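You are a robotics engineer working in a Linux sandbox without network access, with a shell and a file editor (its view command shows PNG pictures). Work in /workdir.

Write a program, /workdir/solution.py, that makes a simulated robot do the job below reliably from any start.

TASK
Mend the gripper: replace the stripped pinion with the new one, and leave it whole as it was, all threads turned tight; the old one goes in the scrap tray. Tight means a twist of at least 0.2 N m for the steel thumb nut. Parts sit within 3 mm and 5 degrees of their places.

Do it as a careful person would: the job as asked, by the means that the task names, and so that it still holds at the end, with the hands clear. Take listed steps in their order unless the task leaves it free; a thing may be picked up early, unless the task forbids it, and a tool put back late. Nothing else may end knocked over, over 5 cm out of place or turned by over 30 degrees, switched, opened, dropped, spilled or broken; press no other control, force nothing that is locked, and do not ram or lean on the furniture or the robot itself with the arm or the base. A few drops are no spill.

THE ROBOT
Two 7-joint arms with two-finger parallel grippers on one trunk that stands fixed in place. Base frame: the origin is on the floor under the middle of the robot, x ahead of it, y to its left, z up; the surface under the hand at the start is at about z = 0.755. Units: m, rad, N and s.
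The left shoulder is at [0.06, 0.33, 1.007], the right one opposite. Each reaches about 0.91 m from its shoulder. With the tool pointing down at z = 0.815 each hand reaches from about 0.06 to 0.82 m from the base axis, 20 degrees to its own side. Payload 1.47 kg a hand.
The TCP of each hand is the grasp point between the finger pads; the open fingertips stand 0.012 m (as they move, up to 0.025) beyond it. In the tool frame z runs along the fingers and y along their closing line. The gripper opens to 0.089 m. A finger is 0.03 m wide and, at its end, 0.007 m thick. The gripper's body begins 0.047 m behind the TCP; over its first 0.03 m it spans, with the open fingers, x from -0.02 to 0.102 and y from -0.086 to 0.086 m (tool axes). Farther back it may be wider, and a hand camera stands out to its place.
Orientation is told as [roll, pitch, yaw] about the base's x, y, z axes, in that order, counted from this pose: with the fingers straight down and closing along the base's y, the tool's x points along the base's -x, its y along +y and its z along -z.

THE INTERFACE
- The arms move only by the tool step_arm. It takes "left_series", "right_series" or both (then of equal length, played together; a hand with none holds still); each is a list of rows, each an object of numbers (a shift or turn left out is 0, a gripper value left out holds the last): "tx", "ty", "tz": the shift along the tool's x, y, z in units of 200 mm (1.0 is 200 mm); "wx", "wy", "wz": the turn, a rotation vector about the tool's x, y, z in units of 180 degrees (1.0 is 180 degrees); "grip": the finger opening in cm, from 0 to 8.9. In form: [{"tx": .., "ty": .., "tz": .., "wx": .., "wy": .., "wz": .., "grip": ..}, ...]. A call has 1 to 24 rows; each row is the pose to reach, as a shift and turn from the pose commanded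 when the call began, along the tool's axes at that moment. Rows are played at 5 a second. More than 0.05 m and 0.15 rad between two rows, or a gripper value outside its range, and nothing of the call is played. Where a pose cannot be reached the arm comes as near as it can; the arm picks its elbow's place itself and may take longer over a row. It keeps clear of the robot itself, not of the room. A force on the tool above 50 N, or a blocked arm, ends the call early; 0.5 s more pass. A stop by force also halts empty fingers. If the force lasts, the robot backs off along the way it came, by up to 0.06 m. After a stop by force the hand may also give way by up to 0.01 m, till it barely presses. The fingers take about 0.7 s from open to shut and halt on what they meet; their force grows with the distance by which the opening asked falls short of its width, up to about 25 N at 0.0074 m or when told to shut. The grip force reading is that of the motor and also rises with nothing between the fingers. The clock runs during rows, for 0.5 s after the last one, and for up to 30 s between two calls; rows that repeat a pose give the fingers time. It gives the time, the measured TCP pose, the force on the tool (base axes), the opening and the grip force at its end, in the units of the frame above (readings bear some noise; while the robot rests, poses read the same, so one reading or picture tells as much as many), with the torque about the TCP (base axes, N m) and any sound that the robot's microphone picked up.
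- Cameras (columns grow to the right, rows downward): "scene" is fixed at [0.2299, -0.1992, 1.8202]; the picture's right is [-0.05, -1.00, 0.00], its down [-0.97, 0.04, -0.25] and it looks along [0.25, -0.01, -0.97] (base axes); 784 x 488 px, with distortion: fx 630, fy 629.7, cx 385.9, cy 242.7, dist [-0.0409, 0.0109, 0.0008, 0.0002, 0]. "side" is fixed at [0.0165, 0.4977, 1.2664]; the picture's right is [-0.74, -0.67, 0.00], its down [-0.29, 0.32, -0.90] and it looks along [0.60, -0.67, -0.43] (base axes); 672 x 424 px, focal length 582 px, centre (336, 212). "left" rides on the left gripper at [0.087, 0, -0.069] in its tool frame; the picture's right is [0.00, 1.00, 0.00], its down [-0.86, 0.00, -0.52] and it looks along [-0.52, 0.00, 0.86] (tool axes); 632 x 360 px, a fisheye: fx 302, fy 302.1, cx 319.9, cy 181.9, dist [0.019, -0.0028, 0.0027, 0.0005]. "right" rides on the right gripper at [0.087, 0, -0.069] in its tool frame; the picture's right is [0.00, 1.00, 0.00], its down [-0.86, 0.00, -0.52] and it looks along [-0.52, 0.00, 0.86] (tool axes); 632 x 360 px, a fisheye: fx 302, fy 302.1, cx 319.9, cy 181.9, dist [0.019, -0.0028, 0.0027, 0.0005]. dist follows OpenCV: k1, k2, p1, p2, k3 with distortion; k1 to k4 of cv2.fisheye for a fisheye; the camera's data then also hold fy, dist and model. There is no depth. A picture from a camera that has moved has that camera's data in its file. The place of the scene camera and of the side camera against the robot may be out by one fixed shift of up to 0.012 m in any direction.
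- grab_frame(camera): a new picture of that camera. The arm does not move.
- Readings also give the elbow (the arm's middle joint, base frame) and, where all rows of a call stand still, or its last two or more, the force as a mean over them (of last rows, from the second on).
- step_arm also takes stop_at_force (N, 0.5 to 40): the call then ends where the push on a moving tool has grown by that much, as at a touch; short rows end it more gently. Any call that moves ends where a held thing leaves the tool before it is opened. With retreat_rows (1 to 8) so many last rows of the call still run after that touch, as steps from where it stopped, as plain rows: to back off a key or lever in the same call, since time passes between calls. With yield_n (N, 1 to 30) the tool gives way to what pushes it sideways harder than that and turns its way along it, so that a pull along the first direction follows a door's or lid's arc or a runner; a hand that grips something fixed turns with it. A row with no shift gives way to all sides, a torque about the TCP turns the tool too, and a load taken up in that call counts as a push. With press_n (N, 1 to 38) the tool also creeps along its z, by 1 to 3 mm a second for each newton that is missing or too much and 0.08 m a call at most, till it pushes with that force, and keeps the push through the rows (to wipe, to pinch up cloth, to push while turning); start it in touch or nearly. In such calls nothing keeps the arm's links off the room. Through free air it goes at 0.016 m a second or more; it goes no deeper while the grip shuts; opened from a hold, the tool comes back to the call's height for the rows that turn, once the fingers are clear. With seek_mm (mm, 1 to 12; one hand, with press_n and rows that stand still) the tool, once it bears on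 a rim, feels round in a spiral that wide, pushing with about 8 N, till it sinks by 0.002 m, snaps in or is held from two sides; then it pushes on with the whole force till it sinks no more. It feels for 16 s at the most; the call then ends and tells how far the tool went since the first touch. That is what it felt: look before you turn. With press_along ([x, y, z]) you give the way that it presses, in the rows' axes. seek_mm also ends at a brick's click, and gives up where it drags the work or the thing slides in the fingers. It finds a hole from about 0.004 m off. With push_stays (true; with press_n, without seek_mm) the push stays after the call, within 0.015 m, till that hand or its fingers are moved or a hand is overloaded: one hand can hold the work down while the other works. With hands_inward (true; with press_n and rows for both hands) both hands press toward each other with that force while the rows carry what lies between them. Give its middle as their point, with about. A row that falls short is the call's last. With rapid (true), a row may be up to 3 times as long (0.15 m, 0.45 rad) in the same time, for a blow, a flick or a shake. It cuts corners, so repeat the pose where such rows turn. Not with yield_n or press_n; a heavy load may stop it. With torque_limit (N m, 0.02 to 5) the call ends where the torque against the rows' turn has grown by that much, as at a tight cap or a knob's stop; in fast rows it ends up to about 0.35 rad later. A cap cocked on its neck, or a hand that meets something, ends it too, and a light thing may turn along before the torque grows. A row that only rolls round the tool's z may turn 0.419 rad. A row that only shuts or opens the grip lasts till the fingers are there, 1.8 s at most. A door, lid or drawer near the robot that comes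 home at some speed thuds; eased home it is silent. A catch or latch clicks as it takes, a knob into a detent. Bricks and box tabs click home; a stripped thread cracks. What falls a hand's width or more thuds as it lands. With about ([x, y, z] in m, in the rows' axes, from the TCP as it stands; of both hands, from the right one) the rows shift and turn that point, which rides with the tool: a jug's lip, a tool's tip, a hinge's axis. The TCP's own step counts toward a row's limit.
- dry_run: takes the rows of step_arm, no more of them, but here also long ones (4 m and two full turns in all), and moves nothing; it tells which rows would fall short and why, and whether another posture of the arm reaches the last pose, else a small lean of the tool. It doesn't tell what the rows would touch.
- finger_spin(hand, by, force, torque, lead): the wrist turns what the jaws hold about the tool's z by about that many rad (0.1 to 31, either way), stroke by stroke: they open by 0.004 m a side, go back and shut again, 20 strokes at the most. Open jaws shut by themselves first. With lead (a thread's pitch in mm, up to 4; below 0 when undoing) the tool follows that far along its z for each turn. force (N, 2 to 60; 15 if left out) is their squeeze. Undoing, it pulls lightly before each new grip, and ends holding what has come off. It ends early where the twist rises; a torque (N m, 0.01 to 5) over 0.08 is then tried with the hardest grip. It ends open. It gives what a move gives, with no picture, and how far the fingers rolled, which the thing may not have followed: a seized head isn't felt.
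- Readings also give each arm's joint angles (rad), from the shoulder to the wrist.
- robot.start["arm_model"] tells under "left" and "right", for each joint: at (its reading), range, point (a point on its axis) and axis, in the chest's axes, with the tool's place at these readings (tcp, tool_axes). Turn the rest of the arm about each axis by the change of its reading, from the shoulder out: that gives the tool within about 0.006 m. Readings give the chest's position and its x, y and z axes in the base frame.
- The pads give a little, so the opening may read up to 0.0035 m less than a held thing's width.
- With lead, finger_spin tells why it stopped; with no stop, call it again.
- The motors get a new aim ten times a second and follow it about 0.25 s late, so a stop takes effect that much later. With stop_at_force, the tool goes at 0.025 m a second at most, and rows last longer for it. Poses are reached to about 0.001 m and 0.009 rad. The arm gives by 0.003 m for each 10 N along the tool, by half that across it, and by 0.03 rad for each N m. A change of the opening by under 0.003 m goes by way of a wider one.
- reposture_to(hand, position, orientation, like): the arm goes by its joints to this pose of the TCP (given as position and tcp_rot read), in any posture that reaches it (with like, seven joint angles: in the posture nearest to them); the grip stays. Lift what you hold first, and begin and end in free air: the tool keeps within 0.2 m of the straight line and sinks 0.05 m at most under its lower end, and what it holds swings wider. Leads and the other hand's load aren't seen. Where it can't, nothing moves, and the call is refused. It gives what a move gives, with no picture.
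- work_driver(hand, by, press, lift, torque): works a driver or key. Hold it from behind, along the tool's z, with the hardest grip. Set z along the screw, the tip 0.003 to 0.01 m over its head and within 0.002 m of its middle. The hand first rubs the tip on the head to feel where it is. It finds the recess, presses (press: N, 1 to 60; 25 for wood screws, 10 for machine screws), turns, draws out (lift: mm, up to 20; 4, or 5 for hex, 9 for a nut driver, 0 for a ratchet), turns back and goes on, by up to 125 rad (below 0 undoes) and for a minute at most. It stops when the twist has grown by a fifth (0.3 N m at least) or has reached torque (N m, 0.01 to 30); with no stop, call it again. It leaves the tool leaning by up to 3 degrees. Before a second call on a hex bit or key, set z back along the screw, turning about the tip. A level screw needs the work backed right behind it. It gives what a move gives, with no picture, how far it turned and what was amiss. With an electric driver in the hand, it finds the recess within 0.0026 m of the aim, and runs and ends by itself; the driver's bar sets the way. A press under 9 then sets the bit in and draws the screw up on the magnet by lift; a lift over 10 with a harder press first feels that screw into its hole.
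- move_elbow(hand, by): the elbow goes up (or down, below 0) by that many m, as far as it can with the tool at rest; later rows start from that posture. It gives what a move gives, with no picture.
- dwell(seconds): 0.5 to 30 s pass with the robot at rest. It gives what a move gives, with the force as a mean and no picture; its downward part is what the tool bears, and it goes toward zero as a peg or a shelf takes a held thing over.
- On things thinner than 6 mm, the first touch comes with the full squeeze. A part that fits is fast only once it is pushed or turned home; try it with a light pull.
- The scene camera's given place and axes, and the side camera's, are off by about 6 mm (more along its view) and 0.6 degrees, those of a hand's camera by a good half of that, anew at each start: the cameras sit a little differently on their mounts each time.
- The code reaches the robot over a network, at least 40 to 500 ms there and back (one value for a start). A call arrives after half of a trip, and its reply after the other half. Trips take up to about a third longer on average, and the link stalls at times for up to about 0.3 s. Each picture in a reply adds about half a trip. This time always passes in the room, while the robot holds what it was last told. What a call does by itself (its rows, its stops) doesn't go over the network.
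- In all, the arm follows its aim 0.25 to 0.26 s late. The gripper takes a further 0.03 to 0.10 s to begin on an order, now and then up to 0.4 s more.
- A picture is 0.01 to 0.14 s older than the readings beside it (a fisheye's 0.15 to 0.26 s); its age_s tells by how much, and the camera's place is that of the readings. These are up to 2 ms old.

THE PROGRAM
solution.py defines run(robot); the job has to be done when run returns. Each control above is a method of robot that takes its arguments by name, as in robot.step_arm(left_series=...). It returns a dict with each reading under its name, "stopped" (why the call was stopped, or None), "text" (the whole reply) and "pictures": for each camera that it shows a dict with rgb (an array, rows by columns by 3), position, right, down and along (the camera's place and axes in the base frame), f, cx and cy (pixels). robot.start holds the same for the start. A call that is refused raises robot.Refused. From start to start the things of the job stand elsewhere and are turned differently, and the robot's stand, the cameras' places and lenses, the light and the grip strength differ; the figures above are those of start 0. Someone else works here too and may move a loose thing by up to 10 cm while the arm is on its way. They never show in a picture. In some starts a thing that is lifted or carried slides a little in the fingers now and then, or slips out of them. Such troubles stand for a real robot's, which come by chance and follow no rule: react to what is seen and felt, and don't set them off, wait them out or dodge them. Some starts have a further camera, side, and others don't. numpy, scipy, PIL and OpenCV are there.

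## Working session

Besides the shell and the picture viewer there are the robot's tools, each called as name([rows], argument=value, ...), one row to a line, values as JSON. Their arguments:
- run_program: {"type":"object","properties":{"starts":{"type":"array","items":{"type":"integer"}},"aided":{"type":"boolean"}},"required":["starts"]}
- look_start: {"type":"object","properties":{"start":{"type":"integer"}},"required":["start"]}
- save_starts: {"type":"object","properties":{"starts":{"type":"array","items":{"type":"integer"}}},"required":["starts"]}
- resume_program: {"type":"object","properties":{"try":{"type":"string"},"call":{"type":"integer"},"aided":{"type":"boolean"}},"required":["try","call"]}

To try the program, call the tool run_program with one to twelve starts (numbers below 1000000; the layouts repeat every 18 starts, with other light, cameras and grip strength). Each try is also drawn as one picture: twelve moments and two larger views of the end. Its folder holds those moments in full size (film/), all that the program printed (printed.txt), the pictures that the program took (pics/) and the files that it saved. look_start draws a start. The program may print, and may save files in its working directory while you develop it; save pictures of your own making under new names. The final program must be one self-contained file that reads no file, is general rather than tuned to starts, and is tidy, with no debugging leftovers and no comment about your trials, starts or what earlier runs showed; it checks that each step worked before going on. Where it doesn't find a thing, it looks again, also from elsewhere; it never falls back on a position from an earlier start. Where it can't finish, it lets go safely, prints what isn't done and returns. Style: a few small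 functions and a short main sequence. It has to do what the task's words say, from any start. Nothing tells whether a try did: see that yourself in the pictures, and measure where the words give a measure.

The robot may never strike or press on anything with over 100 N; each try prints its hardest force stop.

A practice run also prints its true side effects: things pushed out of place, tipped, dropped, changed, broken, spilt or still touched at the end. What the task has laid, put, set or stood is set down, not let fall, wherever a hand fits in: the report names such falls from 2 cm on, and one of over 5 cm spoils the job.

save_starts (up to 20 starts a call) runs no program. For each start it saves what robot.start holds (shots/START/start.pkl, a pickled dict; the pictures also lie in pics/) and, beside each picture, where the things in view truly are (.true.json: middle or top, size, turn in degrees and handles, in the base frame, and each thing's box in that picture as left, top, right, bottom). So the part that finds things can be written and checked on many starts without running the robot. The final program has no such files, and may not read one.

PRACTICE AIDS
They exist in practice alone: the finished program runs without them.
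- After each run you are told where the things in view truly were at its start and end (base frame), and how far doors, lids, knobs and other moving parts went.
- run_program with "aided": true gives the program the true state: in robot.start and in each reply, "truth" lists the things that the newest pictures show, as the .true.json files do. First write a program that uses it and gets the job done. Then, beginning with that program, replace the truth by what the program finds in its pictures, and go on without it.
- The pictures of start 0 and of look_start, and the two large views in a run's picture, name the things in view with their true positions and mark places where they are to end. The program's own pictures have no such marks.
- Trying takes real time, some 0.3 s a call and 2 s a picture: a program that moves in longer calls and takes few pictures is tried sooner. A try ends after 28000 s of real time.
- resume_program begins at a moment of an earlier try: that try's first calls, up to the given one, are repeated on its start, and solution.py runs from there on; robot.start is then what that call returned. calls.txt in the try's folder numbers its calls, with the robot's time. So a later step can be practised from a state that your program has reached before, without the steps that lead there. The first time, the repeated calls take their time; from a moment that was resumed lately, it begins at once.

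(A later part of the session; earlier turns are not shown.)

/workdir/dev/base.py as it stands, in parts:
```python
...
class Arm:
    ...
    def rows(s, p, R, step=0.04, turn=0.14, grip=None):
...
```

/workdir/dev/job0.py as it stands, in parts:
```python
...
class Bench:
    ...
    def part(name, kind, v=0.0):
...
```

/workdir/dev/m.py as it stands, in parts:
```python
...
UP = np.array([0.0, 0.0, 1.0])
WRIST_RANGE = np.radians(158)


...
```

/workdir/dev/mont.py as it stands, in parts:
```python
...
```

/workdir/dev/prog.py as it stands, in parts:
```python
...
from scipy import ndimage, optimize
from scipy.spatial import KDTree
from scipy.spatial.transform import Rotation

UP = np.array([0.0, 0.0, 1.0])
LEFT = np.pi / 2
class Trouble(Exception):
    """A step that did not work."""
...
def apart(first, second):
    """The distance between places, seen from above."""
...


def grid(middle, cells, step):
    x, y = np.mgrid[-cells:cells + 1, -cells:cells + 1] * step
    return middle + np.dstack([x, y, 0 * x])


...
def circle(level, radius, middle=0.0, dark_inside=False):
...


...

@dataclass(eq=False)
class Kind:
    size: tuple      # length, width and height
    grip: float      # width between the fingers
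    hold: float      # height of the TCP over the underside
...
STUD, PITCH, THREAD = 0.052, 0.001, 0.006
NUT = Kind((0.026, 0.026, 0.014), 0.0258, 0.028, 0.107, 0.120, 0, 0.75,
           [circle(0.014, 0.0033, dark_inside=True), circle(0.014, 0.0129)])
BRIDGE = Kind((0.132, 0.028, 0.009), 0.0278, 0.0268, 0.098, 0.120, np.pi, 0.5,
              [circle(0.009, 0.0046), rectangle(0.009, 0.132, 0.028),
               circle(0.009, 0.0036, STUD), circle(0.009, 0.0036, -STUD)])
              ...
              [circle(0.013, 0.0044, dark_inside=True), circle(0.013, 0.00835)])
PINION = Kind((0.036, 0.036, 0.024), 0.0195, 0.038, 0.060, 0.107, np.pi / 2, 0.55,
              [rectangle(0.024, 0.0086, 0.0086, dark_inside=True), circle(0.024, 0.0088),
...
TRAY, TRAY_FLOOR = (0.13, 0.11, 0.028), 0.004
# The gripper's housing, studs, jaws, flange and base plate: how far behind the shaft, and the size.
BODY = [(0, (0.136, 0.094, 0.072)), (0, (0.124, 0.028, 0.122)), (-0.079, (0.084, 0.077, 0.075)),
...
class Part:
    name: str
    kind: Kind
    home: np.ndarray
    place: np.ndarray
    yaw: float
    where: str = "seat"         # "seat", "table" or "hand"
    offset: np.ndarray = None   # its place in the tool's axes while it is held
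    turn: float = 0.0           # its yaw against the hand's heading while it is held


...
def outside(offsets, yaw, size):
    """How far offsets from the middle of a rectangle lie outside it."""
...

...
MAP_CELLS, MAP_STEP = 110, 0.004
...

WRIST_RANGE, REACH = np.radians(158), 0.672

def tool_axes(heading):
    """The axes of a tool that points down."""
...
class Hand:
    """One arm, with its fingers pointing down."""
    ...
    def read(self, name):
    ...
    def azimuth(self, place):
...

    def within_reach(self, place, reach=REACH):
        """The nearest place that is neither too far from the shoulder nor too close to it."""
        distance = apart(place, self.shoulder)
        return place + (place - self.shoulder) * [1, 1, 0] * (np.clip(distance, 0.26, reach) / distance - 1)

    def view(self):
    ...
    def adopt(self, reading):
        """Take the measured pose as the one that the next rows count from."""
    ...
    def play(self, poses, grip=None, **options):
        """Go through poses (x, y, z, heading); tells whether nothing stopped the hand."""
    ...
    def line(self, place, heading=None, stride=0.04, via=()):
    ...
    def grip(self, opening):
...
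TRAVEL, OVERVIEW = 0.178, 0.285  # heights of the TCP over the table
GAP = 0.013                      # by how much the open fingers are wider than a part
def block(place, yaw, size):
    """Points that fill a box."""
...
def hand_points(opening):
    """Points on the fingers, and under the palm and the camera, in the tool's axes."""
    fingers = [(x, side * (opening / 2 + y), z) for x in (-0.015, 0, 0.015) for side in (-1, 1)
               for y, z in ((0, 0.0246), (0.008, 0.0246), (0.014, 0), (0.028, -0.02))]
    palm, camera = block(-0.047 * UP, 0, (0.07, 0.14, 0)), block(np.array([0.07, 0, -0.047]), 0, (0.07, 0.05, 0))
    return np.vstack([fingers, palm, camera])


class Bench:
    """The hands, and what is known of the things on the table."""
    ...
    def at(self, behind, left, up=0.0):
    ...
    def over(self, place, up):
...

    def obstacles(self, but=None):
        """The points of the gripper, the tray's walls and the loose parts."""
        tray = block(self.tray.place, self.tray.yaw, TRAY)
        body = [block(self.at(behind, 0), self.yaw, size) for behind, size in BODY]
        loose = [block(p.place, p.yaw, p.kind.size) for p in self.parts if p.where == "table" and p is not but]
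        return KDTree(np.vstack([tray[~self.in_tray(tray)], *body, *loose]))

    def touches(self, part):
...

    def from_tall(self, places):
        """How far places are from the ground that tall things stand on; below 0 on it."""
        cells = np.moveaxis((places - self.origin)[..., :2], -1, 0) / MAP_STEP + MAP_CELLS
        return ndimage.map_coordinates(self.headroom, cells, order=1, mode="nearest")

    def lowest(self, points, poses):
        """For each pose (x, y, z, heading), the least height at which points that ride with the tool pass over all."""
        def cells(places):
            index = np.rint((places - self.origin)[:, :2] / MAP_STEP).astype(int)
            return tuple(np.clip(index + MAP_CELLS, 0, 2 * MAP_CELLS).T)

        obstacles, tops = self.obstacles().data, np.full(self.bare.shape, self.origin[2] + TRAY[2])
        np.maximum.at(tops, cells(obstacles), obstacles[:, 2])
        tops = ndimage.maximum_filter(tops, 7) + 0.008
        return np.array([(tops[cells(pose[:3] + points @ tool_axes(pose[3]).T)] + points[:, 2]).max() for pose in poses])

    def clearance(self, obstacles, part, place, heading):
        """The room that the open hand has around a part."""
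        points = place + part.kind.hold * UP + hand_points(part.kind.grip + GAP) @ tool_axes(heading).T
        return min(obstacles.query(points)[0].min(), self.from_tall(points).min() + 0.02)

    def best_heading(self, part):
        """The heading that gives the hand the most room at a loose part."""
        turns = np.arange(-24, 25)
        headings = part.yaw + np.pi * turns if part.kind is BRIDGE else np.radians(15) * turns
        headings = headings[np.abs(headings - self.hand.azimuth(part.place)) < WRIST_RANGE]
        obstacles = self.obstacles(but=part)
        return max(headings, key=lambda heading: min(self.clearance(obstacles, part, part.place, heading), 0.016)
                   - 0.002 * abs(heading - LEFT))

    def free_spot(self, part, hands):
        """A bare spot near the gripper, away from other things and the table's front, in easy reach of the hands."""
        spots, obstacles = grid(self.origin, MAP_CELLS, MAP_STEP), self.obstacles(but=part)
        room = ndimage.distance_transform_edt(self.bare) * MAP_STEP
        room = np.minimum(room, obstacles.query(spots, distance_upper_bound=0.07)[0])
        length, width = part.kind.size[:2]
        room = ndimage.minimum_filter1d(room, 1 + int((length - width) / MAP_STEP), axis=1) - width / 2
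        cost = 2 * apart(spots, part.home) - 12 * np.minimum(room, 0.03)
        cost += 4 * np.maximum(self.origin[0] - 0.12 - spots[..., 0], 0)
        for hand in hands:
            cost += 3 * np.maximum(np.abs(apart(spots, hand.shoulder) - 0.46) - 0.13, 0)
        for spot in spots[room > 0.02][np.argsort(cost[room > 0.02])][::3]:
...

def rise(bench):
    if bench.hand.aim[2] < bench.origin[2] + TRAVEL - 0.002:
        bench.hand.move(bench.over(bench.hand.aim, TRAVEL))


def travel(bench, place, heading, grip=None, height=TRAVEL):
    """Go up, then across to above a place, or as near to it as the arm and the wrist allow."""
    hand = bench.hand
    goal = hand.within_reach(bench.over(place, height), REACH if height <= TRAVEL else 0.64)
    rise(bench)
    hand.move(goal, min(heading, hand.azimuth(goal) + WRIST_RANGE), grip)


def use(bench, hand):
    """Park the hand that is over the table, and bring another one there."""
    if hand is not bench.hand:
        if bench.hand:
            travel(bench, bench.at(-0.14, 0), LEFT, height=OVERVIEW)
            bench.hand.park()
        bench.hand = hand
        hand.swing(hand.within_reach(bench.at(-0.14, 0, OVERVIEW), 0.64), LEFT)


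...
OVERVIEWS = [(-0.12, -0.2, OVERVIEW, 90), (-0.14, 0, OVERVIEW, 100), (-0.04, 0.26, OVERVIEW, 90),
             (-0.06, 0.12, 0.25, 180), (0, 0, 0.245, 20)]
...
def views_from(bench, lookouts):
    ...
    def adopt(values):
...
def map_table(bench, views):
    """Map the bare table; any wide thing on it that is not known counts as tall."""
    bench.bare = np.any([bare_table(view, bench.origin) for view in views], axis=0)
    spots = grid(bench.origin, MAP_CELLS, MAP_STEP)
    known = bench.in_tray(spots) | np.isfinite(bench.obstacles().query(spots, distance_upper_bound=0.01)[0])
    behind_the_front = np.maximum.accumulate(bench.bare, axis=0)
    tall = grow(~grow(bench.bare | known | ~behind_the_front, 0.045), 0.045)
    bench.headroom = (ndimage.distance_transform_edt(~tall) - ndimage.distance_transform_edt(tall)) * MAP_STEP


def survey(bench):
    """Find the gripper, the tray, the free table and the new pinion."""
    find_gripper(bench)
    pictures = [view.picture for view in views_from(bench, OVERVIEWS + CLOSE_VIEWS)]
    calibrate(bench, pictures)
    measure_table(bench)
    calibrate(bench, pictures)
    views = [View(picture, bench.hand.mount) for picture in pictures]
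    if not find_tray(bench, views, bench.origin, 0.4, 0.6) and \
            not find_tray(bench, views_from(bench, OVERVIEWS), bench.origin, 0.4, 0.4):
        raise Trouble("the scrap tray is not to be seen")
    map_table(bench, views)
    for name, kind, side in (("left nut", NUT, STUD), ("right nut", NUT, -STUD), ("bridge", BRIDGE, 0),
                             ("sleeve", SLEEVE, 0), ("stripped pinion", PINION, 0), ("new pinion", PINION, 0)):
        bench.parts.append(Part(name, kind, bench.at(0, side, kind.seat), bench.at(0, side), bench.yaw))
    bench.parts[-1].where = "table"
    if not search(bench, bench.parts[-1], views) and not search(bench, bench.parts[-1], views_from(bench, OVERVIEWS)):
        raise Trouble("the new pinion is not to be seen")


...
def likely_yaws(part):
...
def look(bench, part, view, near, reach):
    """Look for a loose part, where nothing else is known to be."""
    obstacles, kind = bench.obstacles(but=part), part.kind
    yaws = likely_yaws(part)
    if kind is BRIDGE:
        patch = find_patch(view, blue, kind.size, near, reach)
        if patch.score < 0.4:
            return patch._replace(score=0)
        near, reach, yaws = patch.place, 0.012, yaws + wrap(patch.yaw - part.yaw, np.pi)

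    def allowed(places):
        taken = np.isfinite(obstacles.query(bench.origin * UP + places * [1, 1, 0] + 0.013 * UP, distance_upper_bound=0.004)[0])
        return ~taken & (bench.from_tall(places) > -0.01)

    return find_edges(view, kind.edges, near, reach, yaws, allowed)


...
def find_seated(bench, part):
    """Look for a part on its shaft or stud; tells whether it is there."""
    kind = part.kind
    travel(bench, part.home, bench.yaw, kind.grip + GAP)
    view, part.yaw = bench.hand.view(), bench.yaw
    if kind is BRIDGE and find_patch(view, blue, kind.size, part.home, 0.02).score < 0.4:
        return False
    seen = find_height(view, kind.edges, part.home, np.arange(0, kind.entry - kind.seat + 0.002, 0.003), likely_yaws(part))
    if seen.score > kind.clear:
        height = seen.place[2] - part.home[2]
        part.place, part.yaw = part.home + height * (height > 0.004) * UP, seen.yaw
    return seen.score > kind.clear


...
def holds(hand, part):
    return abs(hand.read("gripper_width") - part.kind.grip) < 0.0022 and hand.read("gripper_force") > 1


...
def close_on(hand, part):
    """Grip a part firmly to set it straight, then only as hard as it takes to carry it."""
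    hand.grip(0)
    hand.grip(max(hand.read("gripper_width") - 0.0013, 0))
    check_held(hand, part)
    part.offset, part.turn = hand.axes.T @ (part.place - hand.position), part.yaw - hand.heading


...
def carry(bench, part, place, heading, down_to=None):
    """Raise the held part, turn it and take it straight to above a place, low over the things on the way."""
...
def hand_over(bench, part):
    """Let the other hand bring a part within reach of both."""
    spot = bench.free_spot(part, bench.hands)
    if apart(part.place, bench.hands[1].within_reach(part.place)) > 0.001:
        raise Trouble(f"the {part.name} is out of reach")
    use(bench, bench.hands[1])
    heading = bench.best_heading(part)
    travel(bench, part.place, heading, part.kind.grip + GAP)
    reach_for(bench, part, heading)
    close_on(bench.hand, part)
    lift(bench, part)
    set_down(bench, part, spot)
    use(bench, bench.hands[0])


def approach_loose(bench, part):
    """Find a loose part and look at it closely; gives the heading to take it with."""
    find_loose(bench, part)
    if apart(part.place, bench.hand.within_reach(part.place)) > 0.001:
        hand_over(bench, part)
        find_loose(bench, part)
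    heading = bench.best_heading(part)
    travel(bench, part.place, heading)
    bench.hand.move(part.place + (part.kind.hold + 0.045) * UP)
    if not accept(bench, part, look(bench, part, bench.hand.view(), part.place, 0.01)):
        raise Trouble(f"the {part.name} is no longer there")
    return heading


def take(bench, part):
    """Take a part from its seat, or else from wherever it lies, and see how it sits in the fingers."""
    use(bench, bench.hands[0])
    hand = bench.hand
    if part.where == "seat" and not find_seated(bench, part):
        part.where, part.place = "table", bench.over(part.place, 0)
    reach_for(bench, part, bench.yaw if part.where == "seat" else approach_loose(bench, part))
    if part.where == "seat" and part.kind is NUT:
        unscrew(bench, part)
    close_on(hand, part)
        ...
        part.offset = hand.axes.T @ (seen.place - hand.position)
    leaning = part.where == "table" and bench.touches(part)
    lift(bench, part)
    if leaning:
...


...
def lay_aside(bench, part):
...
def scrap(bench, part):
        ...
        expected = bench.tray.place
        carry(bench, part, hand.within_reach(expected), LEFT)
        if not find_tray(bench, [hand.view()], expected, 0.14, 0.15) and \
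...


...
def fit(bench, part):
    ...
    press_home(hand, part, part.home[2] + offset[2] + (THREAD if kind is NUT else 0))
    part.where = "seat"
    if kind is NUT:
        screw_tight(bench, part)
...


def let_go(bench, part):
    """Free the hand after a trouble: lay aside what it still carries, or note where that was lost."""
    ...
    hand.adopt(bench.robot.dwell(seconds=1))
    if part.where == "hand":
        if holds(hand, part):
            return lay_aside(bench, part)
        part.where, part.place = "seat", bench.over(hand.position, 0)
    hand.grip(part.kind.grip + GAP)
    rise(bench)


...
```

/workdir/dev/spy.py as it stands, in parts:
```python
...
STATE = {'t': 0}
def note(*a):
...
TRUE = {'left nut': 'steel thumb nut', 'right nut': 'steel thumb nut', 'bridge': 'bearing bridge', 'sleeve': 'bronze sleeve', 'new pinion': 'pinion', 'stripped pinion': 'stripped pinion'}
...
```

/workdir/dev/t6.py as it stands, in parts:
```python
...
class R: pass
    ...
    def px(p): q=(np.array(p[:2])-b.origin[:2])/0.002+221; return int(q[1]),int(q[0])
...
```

View /workdir/view/a.png

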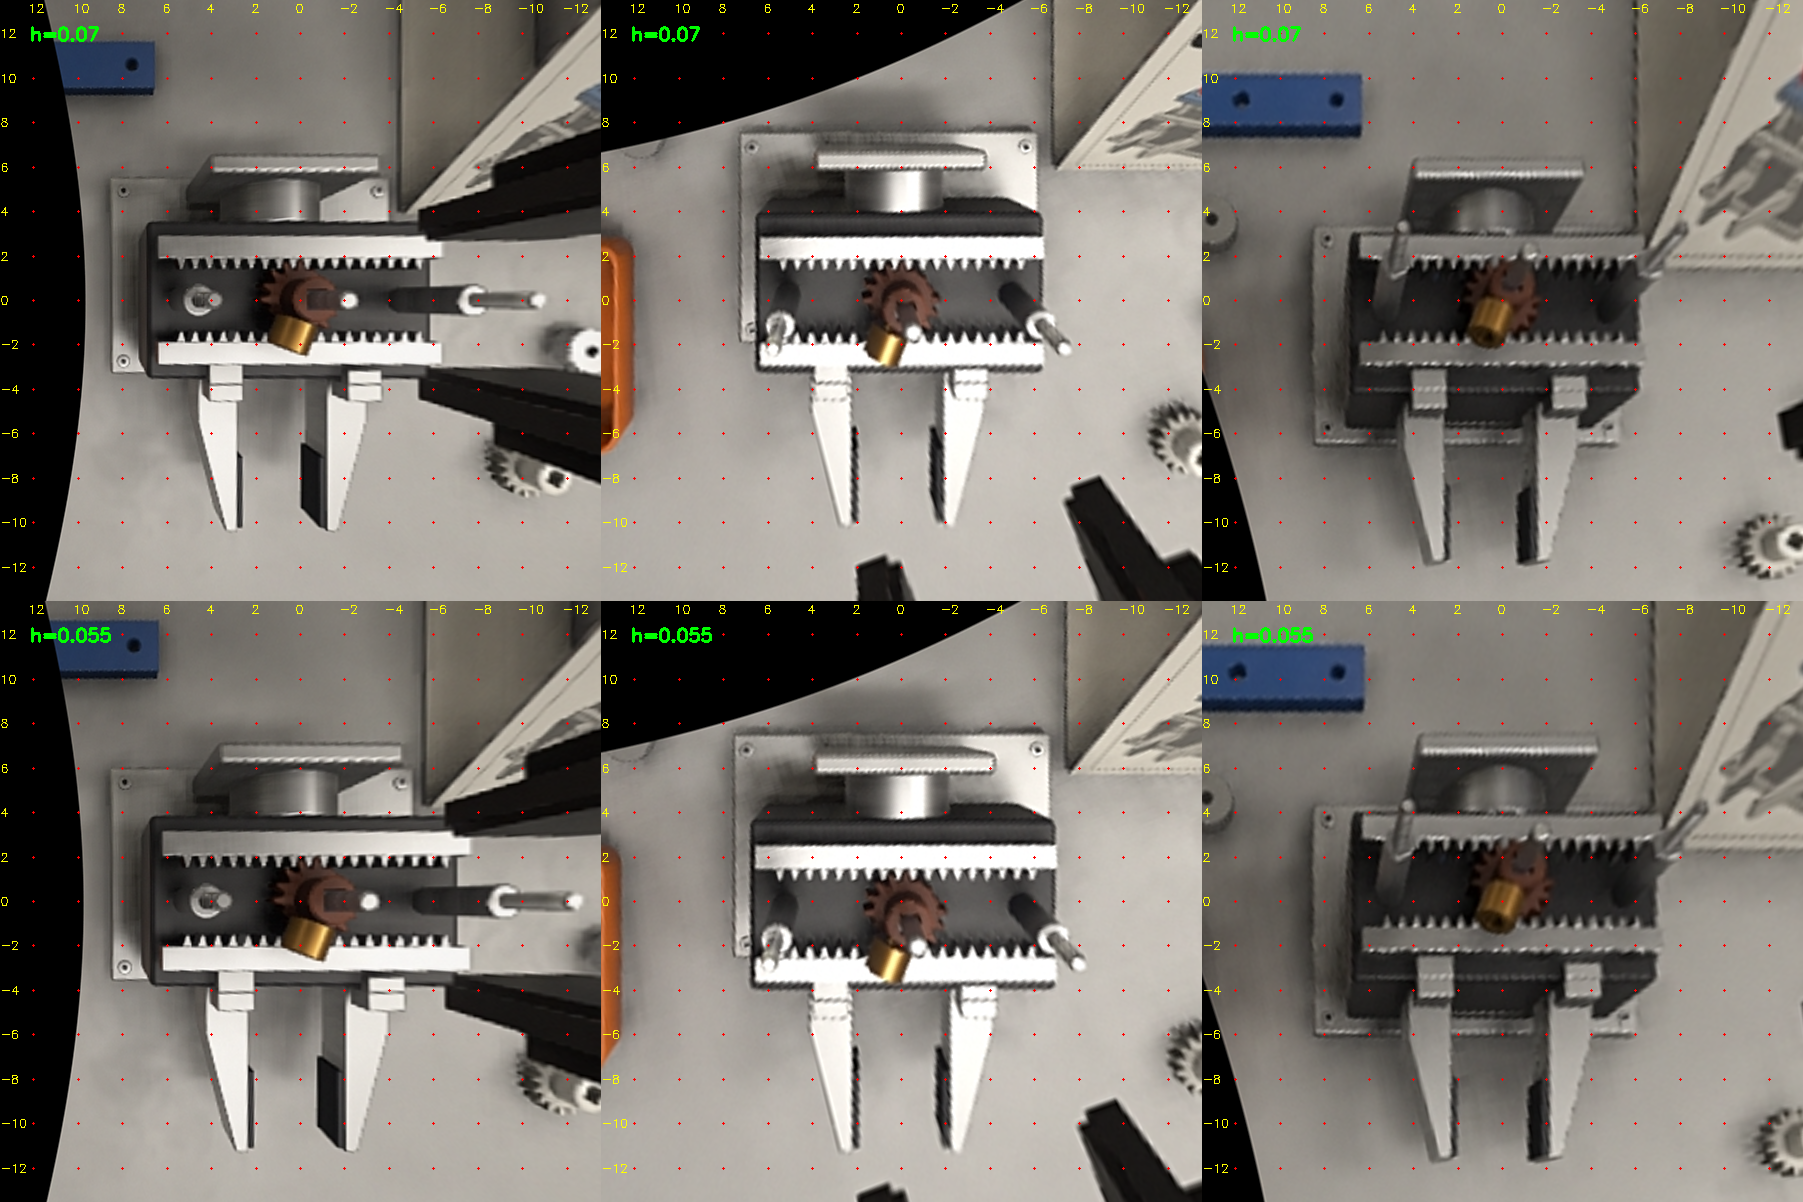

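```bash
cd /workdir; cp dev/prog.py dev/prog_027.py; python3 - <<'E'
import re
s=open('dev/prog.py').read()
def rep(a,b,n=1):
    global s
    assert s.count(a)>=1,a
    if n==1: assert s.count(a)==1,(a,s.count(a))
    s=s.replace(a,b)
def between(a,b,new):
    global s
    i=s.index(a); j=s.index(b,i)
    s=s[:i]+new+s[j:]
rep("from scipy.spatial import KDTree\n","")
rep('''def grid(middle''','''def towards(heading):
    return np.array([np.cos(heading), np.sin(heading), 0.0])


def grid(middle''')
between("# The gripper's housing, studs","\n\n@dataclass(eq=False)\nclass Part",'''# The gripper's base plate, housing, racks, shaft, studs, jaws and flange:
# how far behind the shaft, how far to either side of it, and the size.
BODY = [(0.017, 0, (0.174, 0.128, 0.008)), (0, 0, (0.136, 0.076, 0.06)), (-0.0225, 0, (0.128, 0.015, 0.07)),
        (0.0225, 0, (0.128, 0.015, 0.07)), (0, 0, (0.009, 0.009, 0.107)), (0, STUD, (0.012, 0.012, 0.12)),
        (-0.038, 0.031, (0.016, 0.016, 0.07)), (-0.076, 0.029, (0.02, 0.076, 0.052)),
        (0.048, 0, (0.044, 0.022, 0.06)), (0.063, 0, (0.074, 0.01, 0.078))]
''')
rep('''"seat", "table" or "hand"''','''"seat", "table", "hand" or "lost"''')
rep("WRIST_RANGE, REACH = np.radians(158), 0.672","WRIST_RANGE = np.radians(158)\nARM, WRIST = 0.695, 0.2  # from the shoulder to the wrist at the most, and from there to the TCP")
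rep('''    def within_reach(self, place, reach=REACH):
        """The nearest place that is neither too far from the shoulder nor too close to it."""
        distance = apart(place, self.shoulder)
        return place + (place - self.shoulder) * [1, 1, 0] * (np.clip(distance, 0.26, reach) / distance - 1)
''','''    def within_reach(self, place):
        """The nearest place on its level that is neither too far from the shoulder nor too close to it."""
        distance, reach = apart(place, self.shoulder), np.sqrt(ARM ** 2 - (place[2] + WRIST - self.shoulder[2]) ** 2)
        return place + (place - self.shoulder) * [1, 1, 0] * (np.clip(distance, 0.26, reach) / distance - 1)

    def reaches(self, place):
        return apart(place, self.within_reach(place)) < 0.001
''')
rep("((0, 0.0246), (0.008, 0.0246), (0.014, 0), (0.028, -0.02))","((0, 0.0246), (0.008, 0.0246), (0.015, 0.01), (0.028, -0.02))")
between("    def obstacles(self","    def from_tall",'''    def boxes(self, but=None):
        """The gripper, the tray's walls and the parts at rest, each as its place, yaw and size."""
        for behind, left, size in BODY:
            yield from ((self.at(behind, side), self.yaw, size) for side in {left, -left})
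        for wall in range(4):
            yaw, length, width = self.tray.yaw + wall * LEFT, TRAY[wall % 2], TRAY[1 - wall % 2]
            yield self.tray.place + towards(yaw) * (length / 2 - 0.002), yaw, (0.004, width, TRAY[2])
        yield from ((p.place, p.yaw, p.kind.size) for p in self.parts if p.where in ("seat", "table") and p is not but)

    def room(self, points, but=None):
        """How far points are from the known things; below 0 inside one."""
        return np.min([np.maximum(outside(points - place, yaw, size), points[..., 2] - place[2] - size[2])
                       for place, yaw, size in self.boxes(but)], axis=0)

    def ground(self, places, margin, but=None):
        """How high over the table the known things stand within a margin of places."""
        return np.max([(outside(places - place, yaw, size) < margin) * (place[2] + size[2] - self.origin[2])
                       for place, yaw, size in self.boxes(but)], axis=0)

''')
between("    def lowest(self","\n\ndef rise",'''    def lowest(self, points, poses):
        """For each pose, the least height at which points that ride with the tool pass over all that is known."""
        places = np.array([pose[:3] + points @ tool_axes(pose[3]).T for pose in poses])
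        ground = np.maximum(self.ground(places, 0.012), TRAY[2]) + 0.008
        return poses[:, 2] + (self.origin[2] + ground - places[..., 2]).max(axis=1)

    def clearance(self, part, place, heading):
        """The room that the open hand has around a part."""
        points = place + part.kind.hold * UP + hand_points(part.kind.grip + GAP) @ tool_axes(heading).T
        return min(self.room(points, but=part).min(), self.from_tall(points).min() + 0.02)

    def best_heading(self, part):
        """The heading that gives the hand the most room at a loose part."""
        turns = np.arange(-24, 25)
        headings = part.yaw + np.pi * turns if part.kind is BRIDGE else np.radians(15) * turns
        headings = headings[np.abs(headings - self.hand.azimuth(part.place)) < WRIST_RANGE]
        return max(headings, key=lambda heading: min(self.clearance(part, part.place, heading), 0.016)
                   - 0.001 * abs(heading - LEFT))

    def free_spot(self, part, hands):
        """A bare spot near the gripper, away from other things and the table's front, in easy reach of the hands."""
        spots = grid(self.origin, MAP_CELLS, MAP_STEP)
        room = np.minimum(ndimage.distance_transform_edt(self.bare) * MAP_STEP, self.room(spots, but=part))
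        length, width = part.kind.size[:2]
        room = ndimage.minimum_filter1d(room, 1 + int((length - width) / MAP_STEP), axis=1) - width / 2
        cost = 2 * apart(spots, part.home) - 12 * np.minimum(room, 0.03)
        cost += 4 * np.maximum(self.origin[0] - 0.12 - spots[..., 0], 0)
        for hand in hands:
            cost += 5 * np.maximum(np.abs(apart(spots, hand.shoulder) - 0.47) - 0.12, 0)
            under_the_arm = np.linspace(spots, (spots + hand.shoulder) / 2, 6)
            cost += 12 * np.maximum(0.1 - self.from_tall(under_the_arm).min(axis=0), 0)
        for spot in spots[room > 0.02][np.argsort(cost[room > 0.02])][::3]:
            if all(hand.reaches(spot) for hand in hands) and self.clearance(part, spot, LEFT) > 0.02:
                return spot
        raise Trouble(f"there is no free spot for the {part.name}")
''')
rep("hand.within_reach(bench.over(place, height), REACH if height <= TRAVEL else 0.64)","hand.within_reach(bench.over(place, height))")
rep("hand.within_reach(bench.at(-0.14, 0, OVERVIEW), 0.64)","hand.within_reach(bench.at(-0.14, 0, OVERVIEW))")
rep("np.isfinite(bench.obstacles().query(spots, distance_upper_bound=0.01)[0])","(bench.room(spots) < 0.01)")
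rep("bench.at(0, side, kind.seat), bench.at(0, side), bench.yaw))","bench.at(0, side, kind.seat), bench.at(0, side, kind.seat), bench.yaw))")
rep('''    obstacles, kind = bench.obstacles(but=part), part.kind
    yaws = likely_yaws(part)
''','''    kind, yaws = part.kind, likely_yaws(part)
''')
rep('''        taken = np.isfinite(obstacles.query(bench.origin * UP + places * [1, 1, 0] + 0.013 * UP, distance_upper_bound=0.004)[0])
        return ~taken & (bench.from_tall(places) > -0.01)
''','''        return (bench.ground(places, 0.35 * kind.size[1], but=part) < 0.0085) & (bench.from_tall(places) > -0.01)
''')
rep('''    return abs(hand.read("gripper_width") - part.kind.grip) < 0.0022 and hand.read("gripper_force") > 1
''','''    """Whether the part is in the fingers; where they feel little, they shut to make sure."""
    if hand.read("gripper_force") < 1.5 and hand.read("gripper_width") < part.kind.grip + 0.002:
        hand.grip(0)
    return abs(hand.read("gripper_width") - part.kind.grip) < 0.0022
''')
rep("- 0.0013, 0))","- 0.0015, 0))")
rep("if apart(part.place, bench.hands[1].within_reach(part.place)) > 0.001:","if not bench.hands[1].reaches(part.place):")
rep("if apart(part.place, bench.hand.within_reach(part.place)) > 0.001:","if not bench.hand.reaches(part.place):")
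rep('''    if part.where == "seat" and not find_seated(bench, part):
        part.where, part.place = "table", bench.over(part.place, 0)
''','''    if part.where != "table" and not find_seated(bench, part) and part.where == "lost":
        part.where, part.place = "table", bench.over(part.place, 0)
''')
rep("        part.place, part.yaw = part.home + height * (height > 0.004) * UP, seen.yaw","        part.where, part.place, part.yaw = \"seat\", part.home + height * (height > 0.004) * UP, seen.yaw")
rep('''    leaning = part.where == "table" and bench.touches(part)
''','''    leaning = part.where == "table" and bench.room(block(part.place, part.yaw, part.kind.size), but=part).min() < 0.002
''')
rep('''    part.where = "seat"
    if kind is NUT:''','''    part.where, part.place = "seat", part.home
    if kind is NUT:''')
rep('''    if part.where == "hand":
        if holds(hand, part):
            return lay_aside(bench, part)
        part.where, part.place = "seat", bench.over(hand.position, 0)
''','''    if part.where == "hand" and holds(hand, part):
        return lay_aside(bench, part)
    if part.where != "table":
        part.where, part.place = "lost", bench.over(hand.position, 0)
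''')
rep("np.pi / 2, 0.55,","np.pi / 2, 0.48,")
rep("carry(bench, part, hand.within_reach(expected), LEFT)","carry(bench, part, hand.within_reach(bench.over(expected, TRAVEL)), LEFT)")
open('dev/prog.py','w').write(s)
E
python3 -m pyflakes dev/prog.py 2>/dev/null; python3 -c "import sys; sys.path.insert(0,'dev'); import prog"; cat dev/t6.py
```

```text
import sys,pickle,glob,numpy as np,cv2
sys.path.insert(0,'/workdir/dev')
import prog as P
from prog import *
from mont import mont
class R: pass
ims=[]
for d in sorted(glob.glob('/workdir/runs/025*')):
    r=R(); r.start=pickle.load(open('/workdir/shots/0/start.pkl','rb'))
    b=Bench(r); M=pickle.load(open(d+'/more.pkl','rb'))[1]; L,C=pickle.load(open(d+'/log.pkl','rb'))
    b.origin,b.yaw,b.bare,b.headroom,b.tray=M['origin'],M['yaw'],M['bare'],M['headroom'],Sighting(*M['tray'])
    lab,n=ndimage.label(~b.bare); sz=np.bincount(lab.ravel()); b.bare=b.bare|(sz[lab]<45)
    b.hands.sort(key=lambda h:apart(h.shoulder,b.origin)); h=b.hand=b.hands[0]
    pin=next(l for c in C for l in c[9] if l[0]=='pinion')
    b.parts.append(Part('p',PINION,b.origin,b.over(np.array(pin[1:4]),0),0,'table'))
    im=np.zeros((221,221,3),np.uint8); im[...,1]=b.bare*110; im[...,0]=(b.headroom<0)*160
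    im=cv2.resize(im,None,fx=2,fy=2,interpolation=0)
    def px(p): q=(np.array(p[:2])-b.origin[:2])/0.002+221; return int(q[1]),int(q[0])
    for q in b.obstacles().data[::7]: cv2.circle(im,px(q),1,(90,90,90),-1)
    for kind,side,col in((NUT,STUD,(255,255,255)),(NUT,-STUD,(255,255,255)),(BRIDGE,0,(80,120,255)),(SLEEVE,0,(255,200,0))):
        p=Part('x',kind,b.at(0,side,kind.seat),b.at(0,side,kind.seat),LEFT,'hand',np.array([0,0,kind.hold]),0.0)
        spot=b.free_spot(p,[h]); p.where='table';p.place=spot;b.parts.append(p)
        cv2.line(im,px(p.home),px(spot),col,1)
        for q in block(spot,LEFT,kind.size): cv2.circle(im,px(q),1,col,-1)
    im=np.ascontiguousarray(im[::-1,::-1]); cv2.putText(im,d.split('_')[-1]+' '+h.side,(4,16),0,0.6,(255,255,0),2)
    cv2.putText(im,' '.join(f'{np.degrees(b.best_heading(p)):.0f}' for p in b.parts),(4,36),0,0.6,(255,255,0),2); ims.append(im)
mont(ims,4,'/workdir/view/a.png',0.85)
```

```bash
cd /workdir; python3 - <<'E'
s=open('dev/t6.py').read()
s=s.replace("/workdir/runs/025*'","/workdir/runs/'+sys.argv[1]+'*'")
s=s.replace("for q in b.obstacles().data[::7]:","for q in np.vstack([block(*x) for x in b.boxes()])[::3]:")
s=s.replace("    b.parts.append(Part('p'","    b.parts.append(Part('p'")
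s=s.replace("im=np.ascontiguousarray(im[::-1,::-1]);","cv2.circle(im,px(h.shoulder),int(.59/.002),(255,255,255),1); im=np.ascontiguousarray(im[::-1,::-1]);")
open('dev/t6.py','w').write(s)
E
time python3 dev/t6.py 027
```

```text
real	0m14.715s
user	0m20.188s
sys	0m0.742s
```

View /workdir/view/a.png

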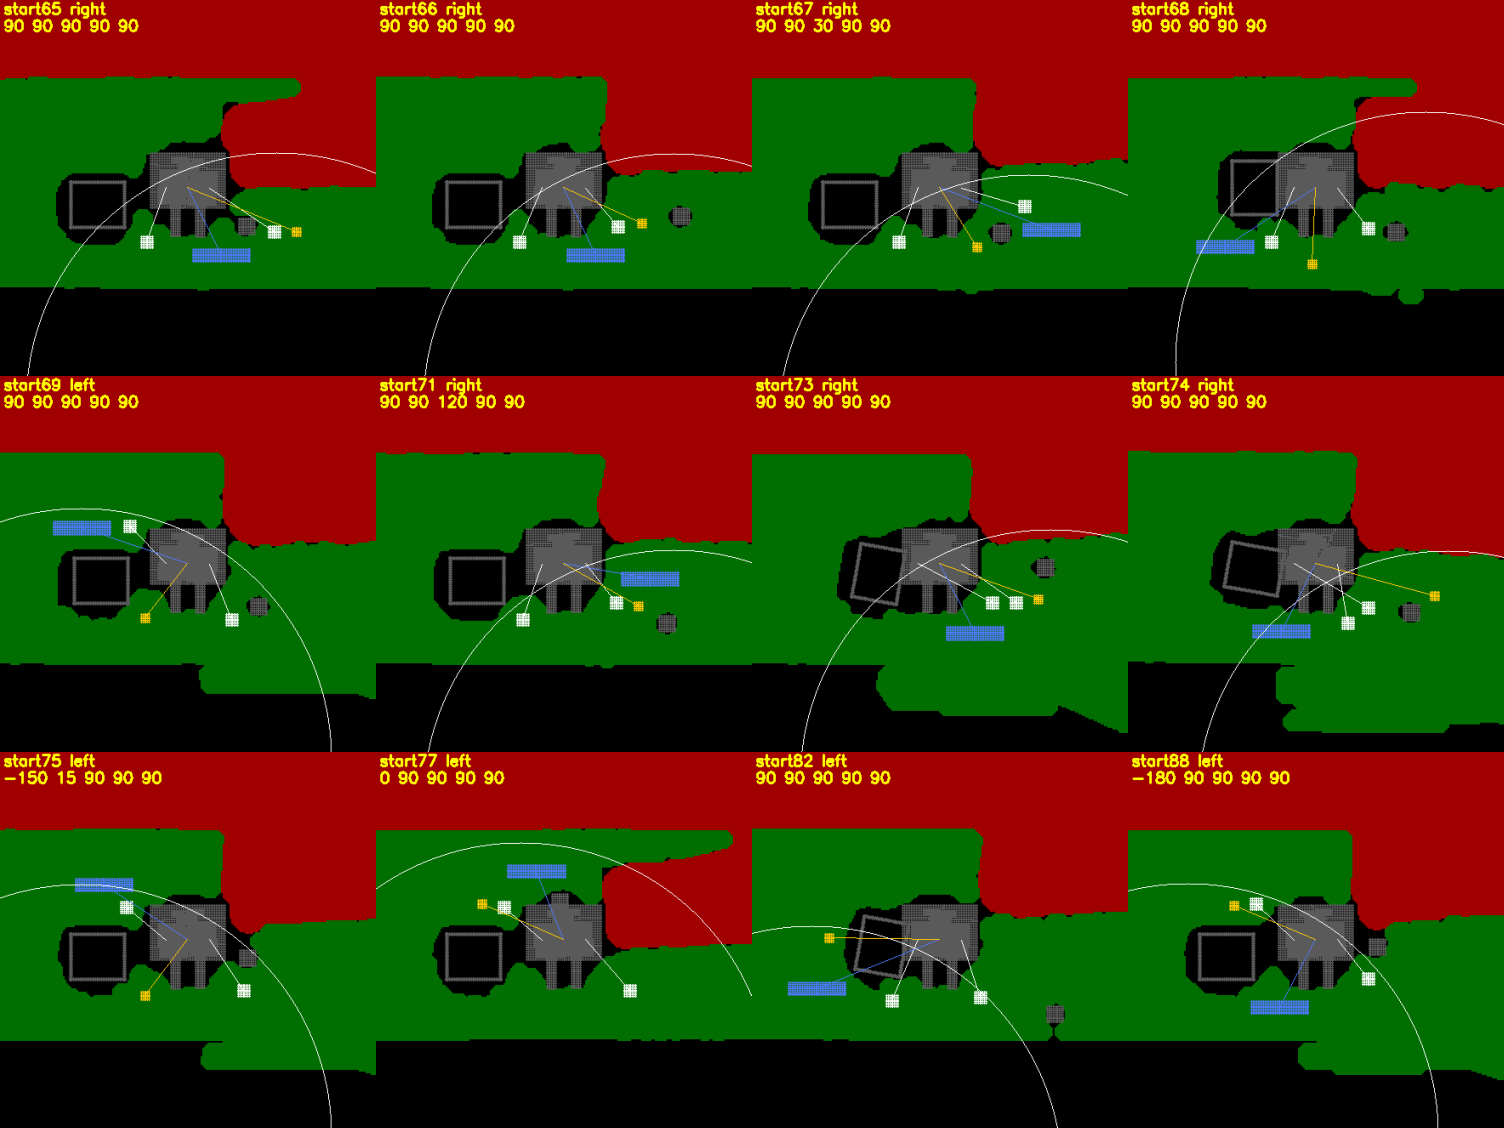

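```bash
cd /workdir
cat > dev/drop.py <<'E'

# ---- dev only: release parts on purpose to see how they come to rest ----
RNG = np.random.default_rng(int(time.time() * 1000) % 2 ** 31)
def true_of(bench, part):
    c = [l for l in STATE['truth'] if l[0] == TRUE[part.name]]
    if len(c) == 2:
        other = next(p for p in bench.parts if p.kind is NUT and p is not part)
        c.sort(key=lambda l: -np.linalg.norm(np.array(l[1:4]) - other.place))
    elif part.kind is NUT and c:
        other = next(p for p in bench.parts if p.kind is NUT and p is not part)
        if np.linalg.norm(np.array(c[0][1:3]) - other.place[:2]) < 0.01: return None
    return c[0] if c else None

def drop_on_way(bench, part, place, down_to):
    hand = bench.hand
    def move(place, heading=None, grip=None, via=()):
        poses = hand.line(place, heading, via=via)
        high = [k for k, p in enumerate(poses[:21]) if p[2] - part.kind.hold > bench.origin[2] + 0.03]
        k = int(RNG.choice(high))
        def step(rows, **o):
            rows[k]['grip'] = 100 * (part.kind.grip + 0.003)
            return Hand.step(hand, rows[:k + 1 + int(RNG.random() < 0.7)], **o)
        hand.step = step
        hand.play(poses[:22]); del hand.step
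        STATE['from'] = (k, len(poses), np.round(poses[max(k - 1, 0)][:3] - bench.origin - part.kind.hold * UP, 3).tolist())
        hand.adopt(bench.robot.dwell(seconds=3))
        raise Trouble('dropped')
    hand.move = move
    try: carry(bench, part, place, LEFT, down_to)
    except Trouble: pass
    del hand.move
    rise(bench)
    l = true_of(bench, part)
    rel = l and np.round(np.array(l[1:4]) - bench.origin, 3).tolist()
    note('RESULT', part.name, STATE['from'], rel, l and l[4:])
    if l is None or l[3] < 0.7:
        part.where = 'gone'; return False
    part.where, part.place, part.yaw = 'table', np.array(l[1:4]) - part.kind.size[2] / 2 * UP, np.radians(l[4])
    if l[5] < 3 and abs(part.place[2] - bench.origin[2]) < 0.002 and bench.room(part.place + 0.01 * UP, but=part) > 0.02:
        return True
    STATE['tag'], STATE['part'] = 'stray', part.name
    hand.grip(0.05)
    list(views_from(bench, OVERVIEWS))
    STATE['tag'] = 'strayclose'
    for heading in (20, 90, 170):
        travel(bench, part.place, np.radians(heading), height=max(TRAVEL, part.place[2] - bench.origin[2] + 0.13)); hand.view()
    return False

def experiment(robot):
    bench = Bench(robot)
    survey(bench)
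    left, right, bridge, sleeve, old, new = bench.parts
    for part, count in ((left, 3), (right, 3), (bridge, 3), (sleeve, 4), (old, 1), (new, 3)):
        for k in range(count):
            try:
                take(bench, part)
                if part is old: ok = drop_on_way(bench, part, bench.hand.within_reach(bench.over(bench.tray.place, TRAVEL)), None)
                elif part.place[2] > bench.origin[2] + 0.03:
                    spot = bench.free_spot(part, [bench.hand]); ok = drop_on_way(bench, part, spot, spot[2] + part.kind.hold + 0.015)
                else: ok = drop_on_way(bench, part, part.home, None)
                if not ok: break
            except (Trouble, robot.Refused) as e:
                note('SKIP', part.name, e)
                try: let_go(bench, part)
                except (Trouble, robot.Refused): pass
                if part.where == 'lost': break
real_run = experiment
E
cat dev/prog.py dev/spy.py dev/drop.py > solution.py; python3 -c "import solution"
```

```text
(no output)
```

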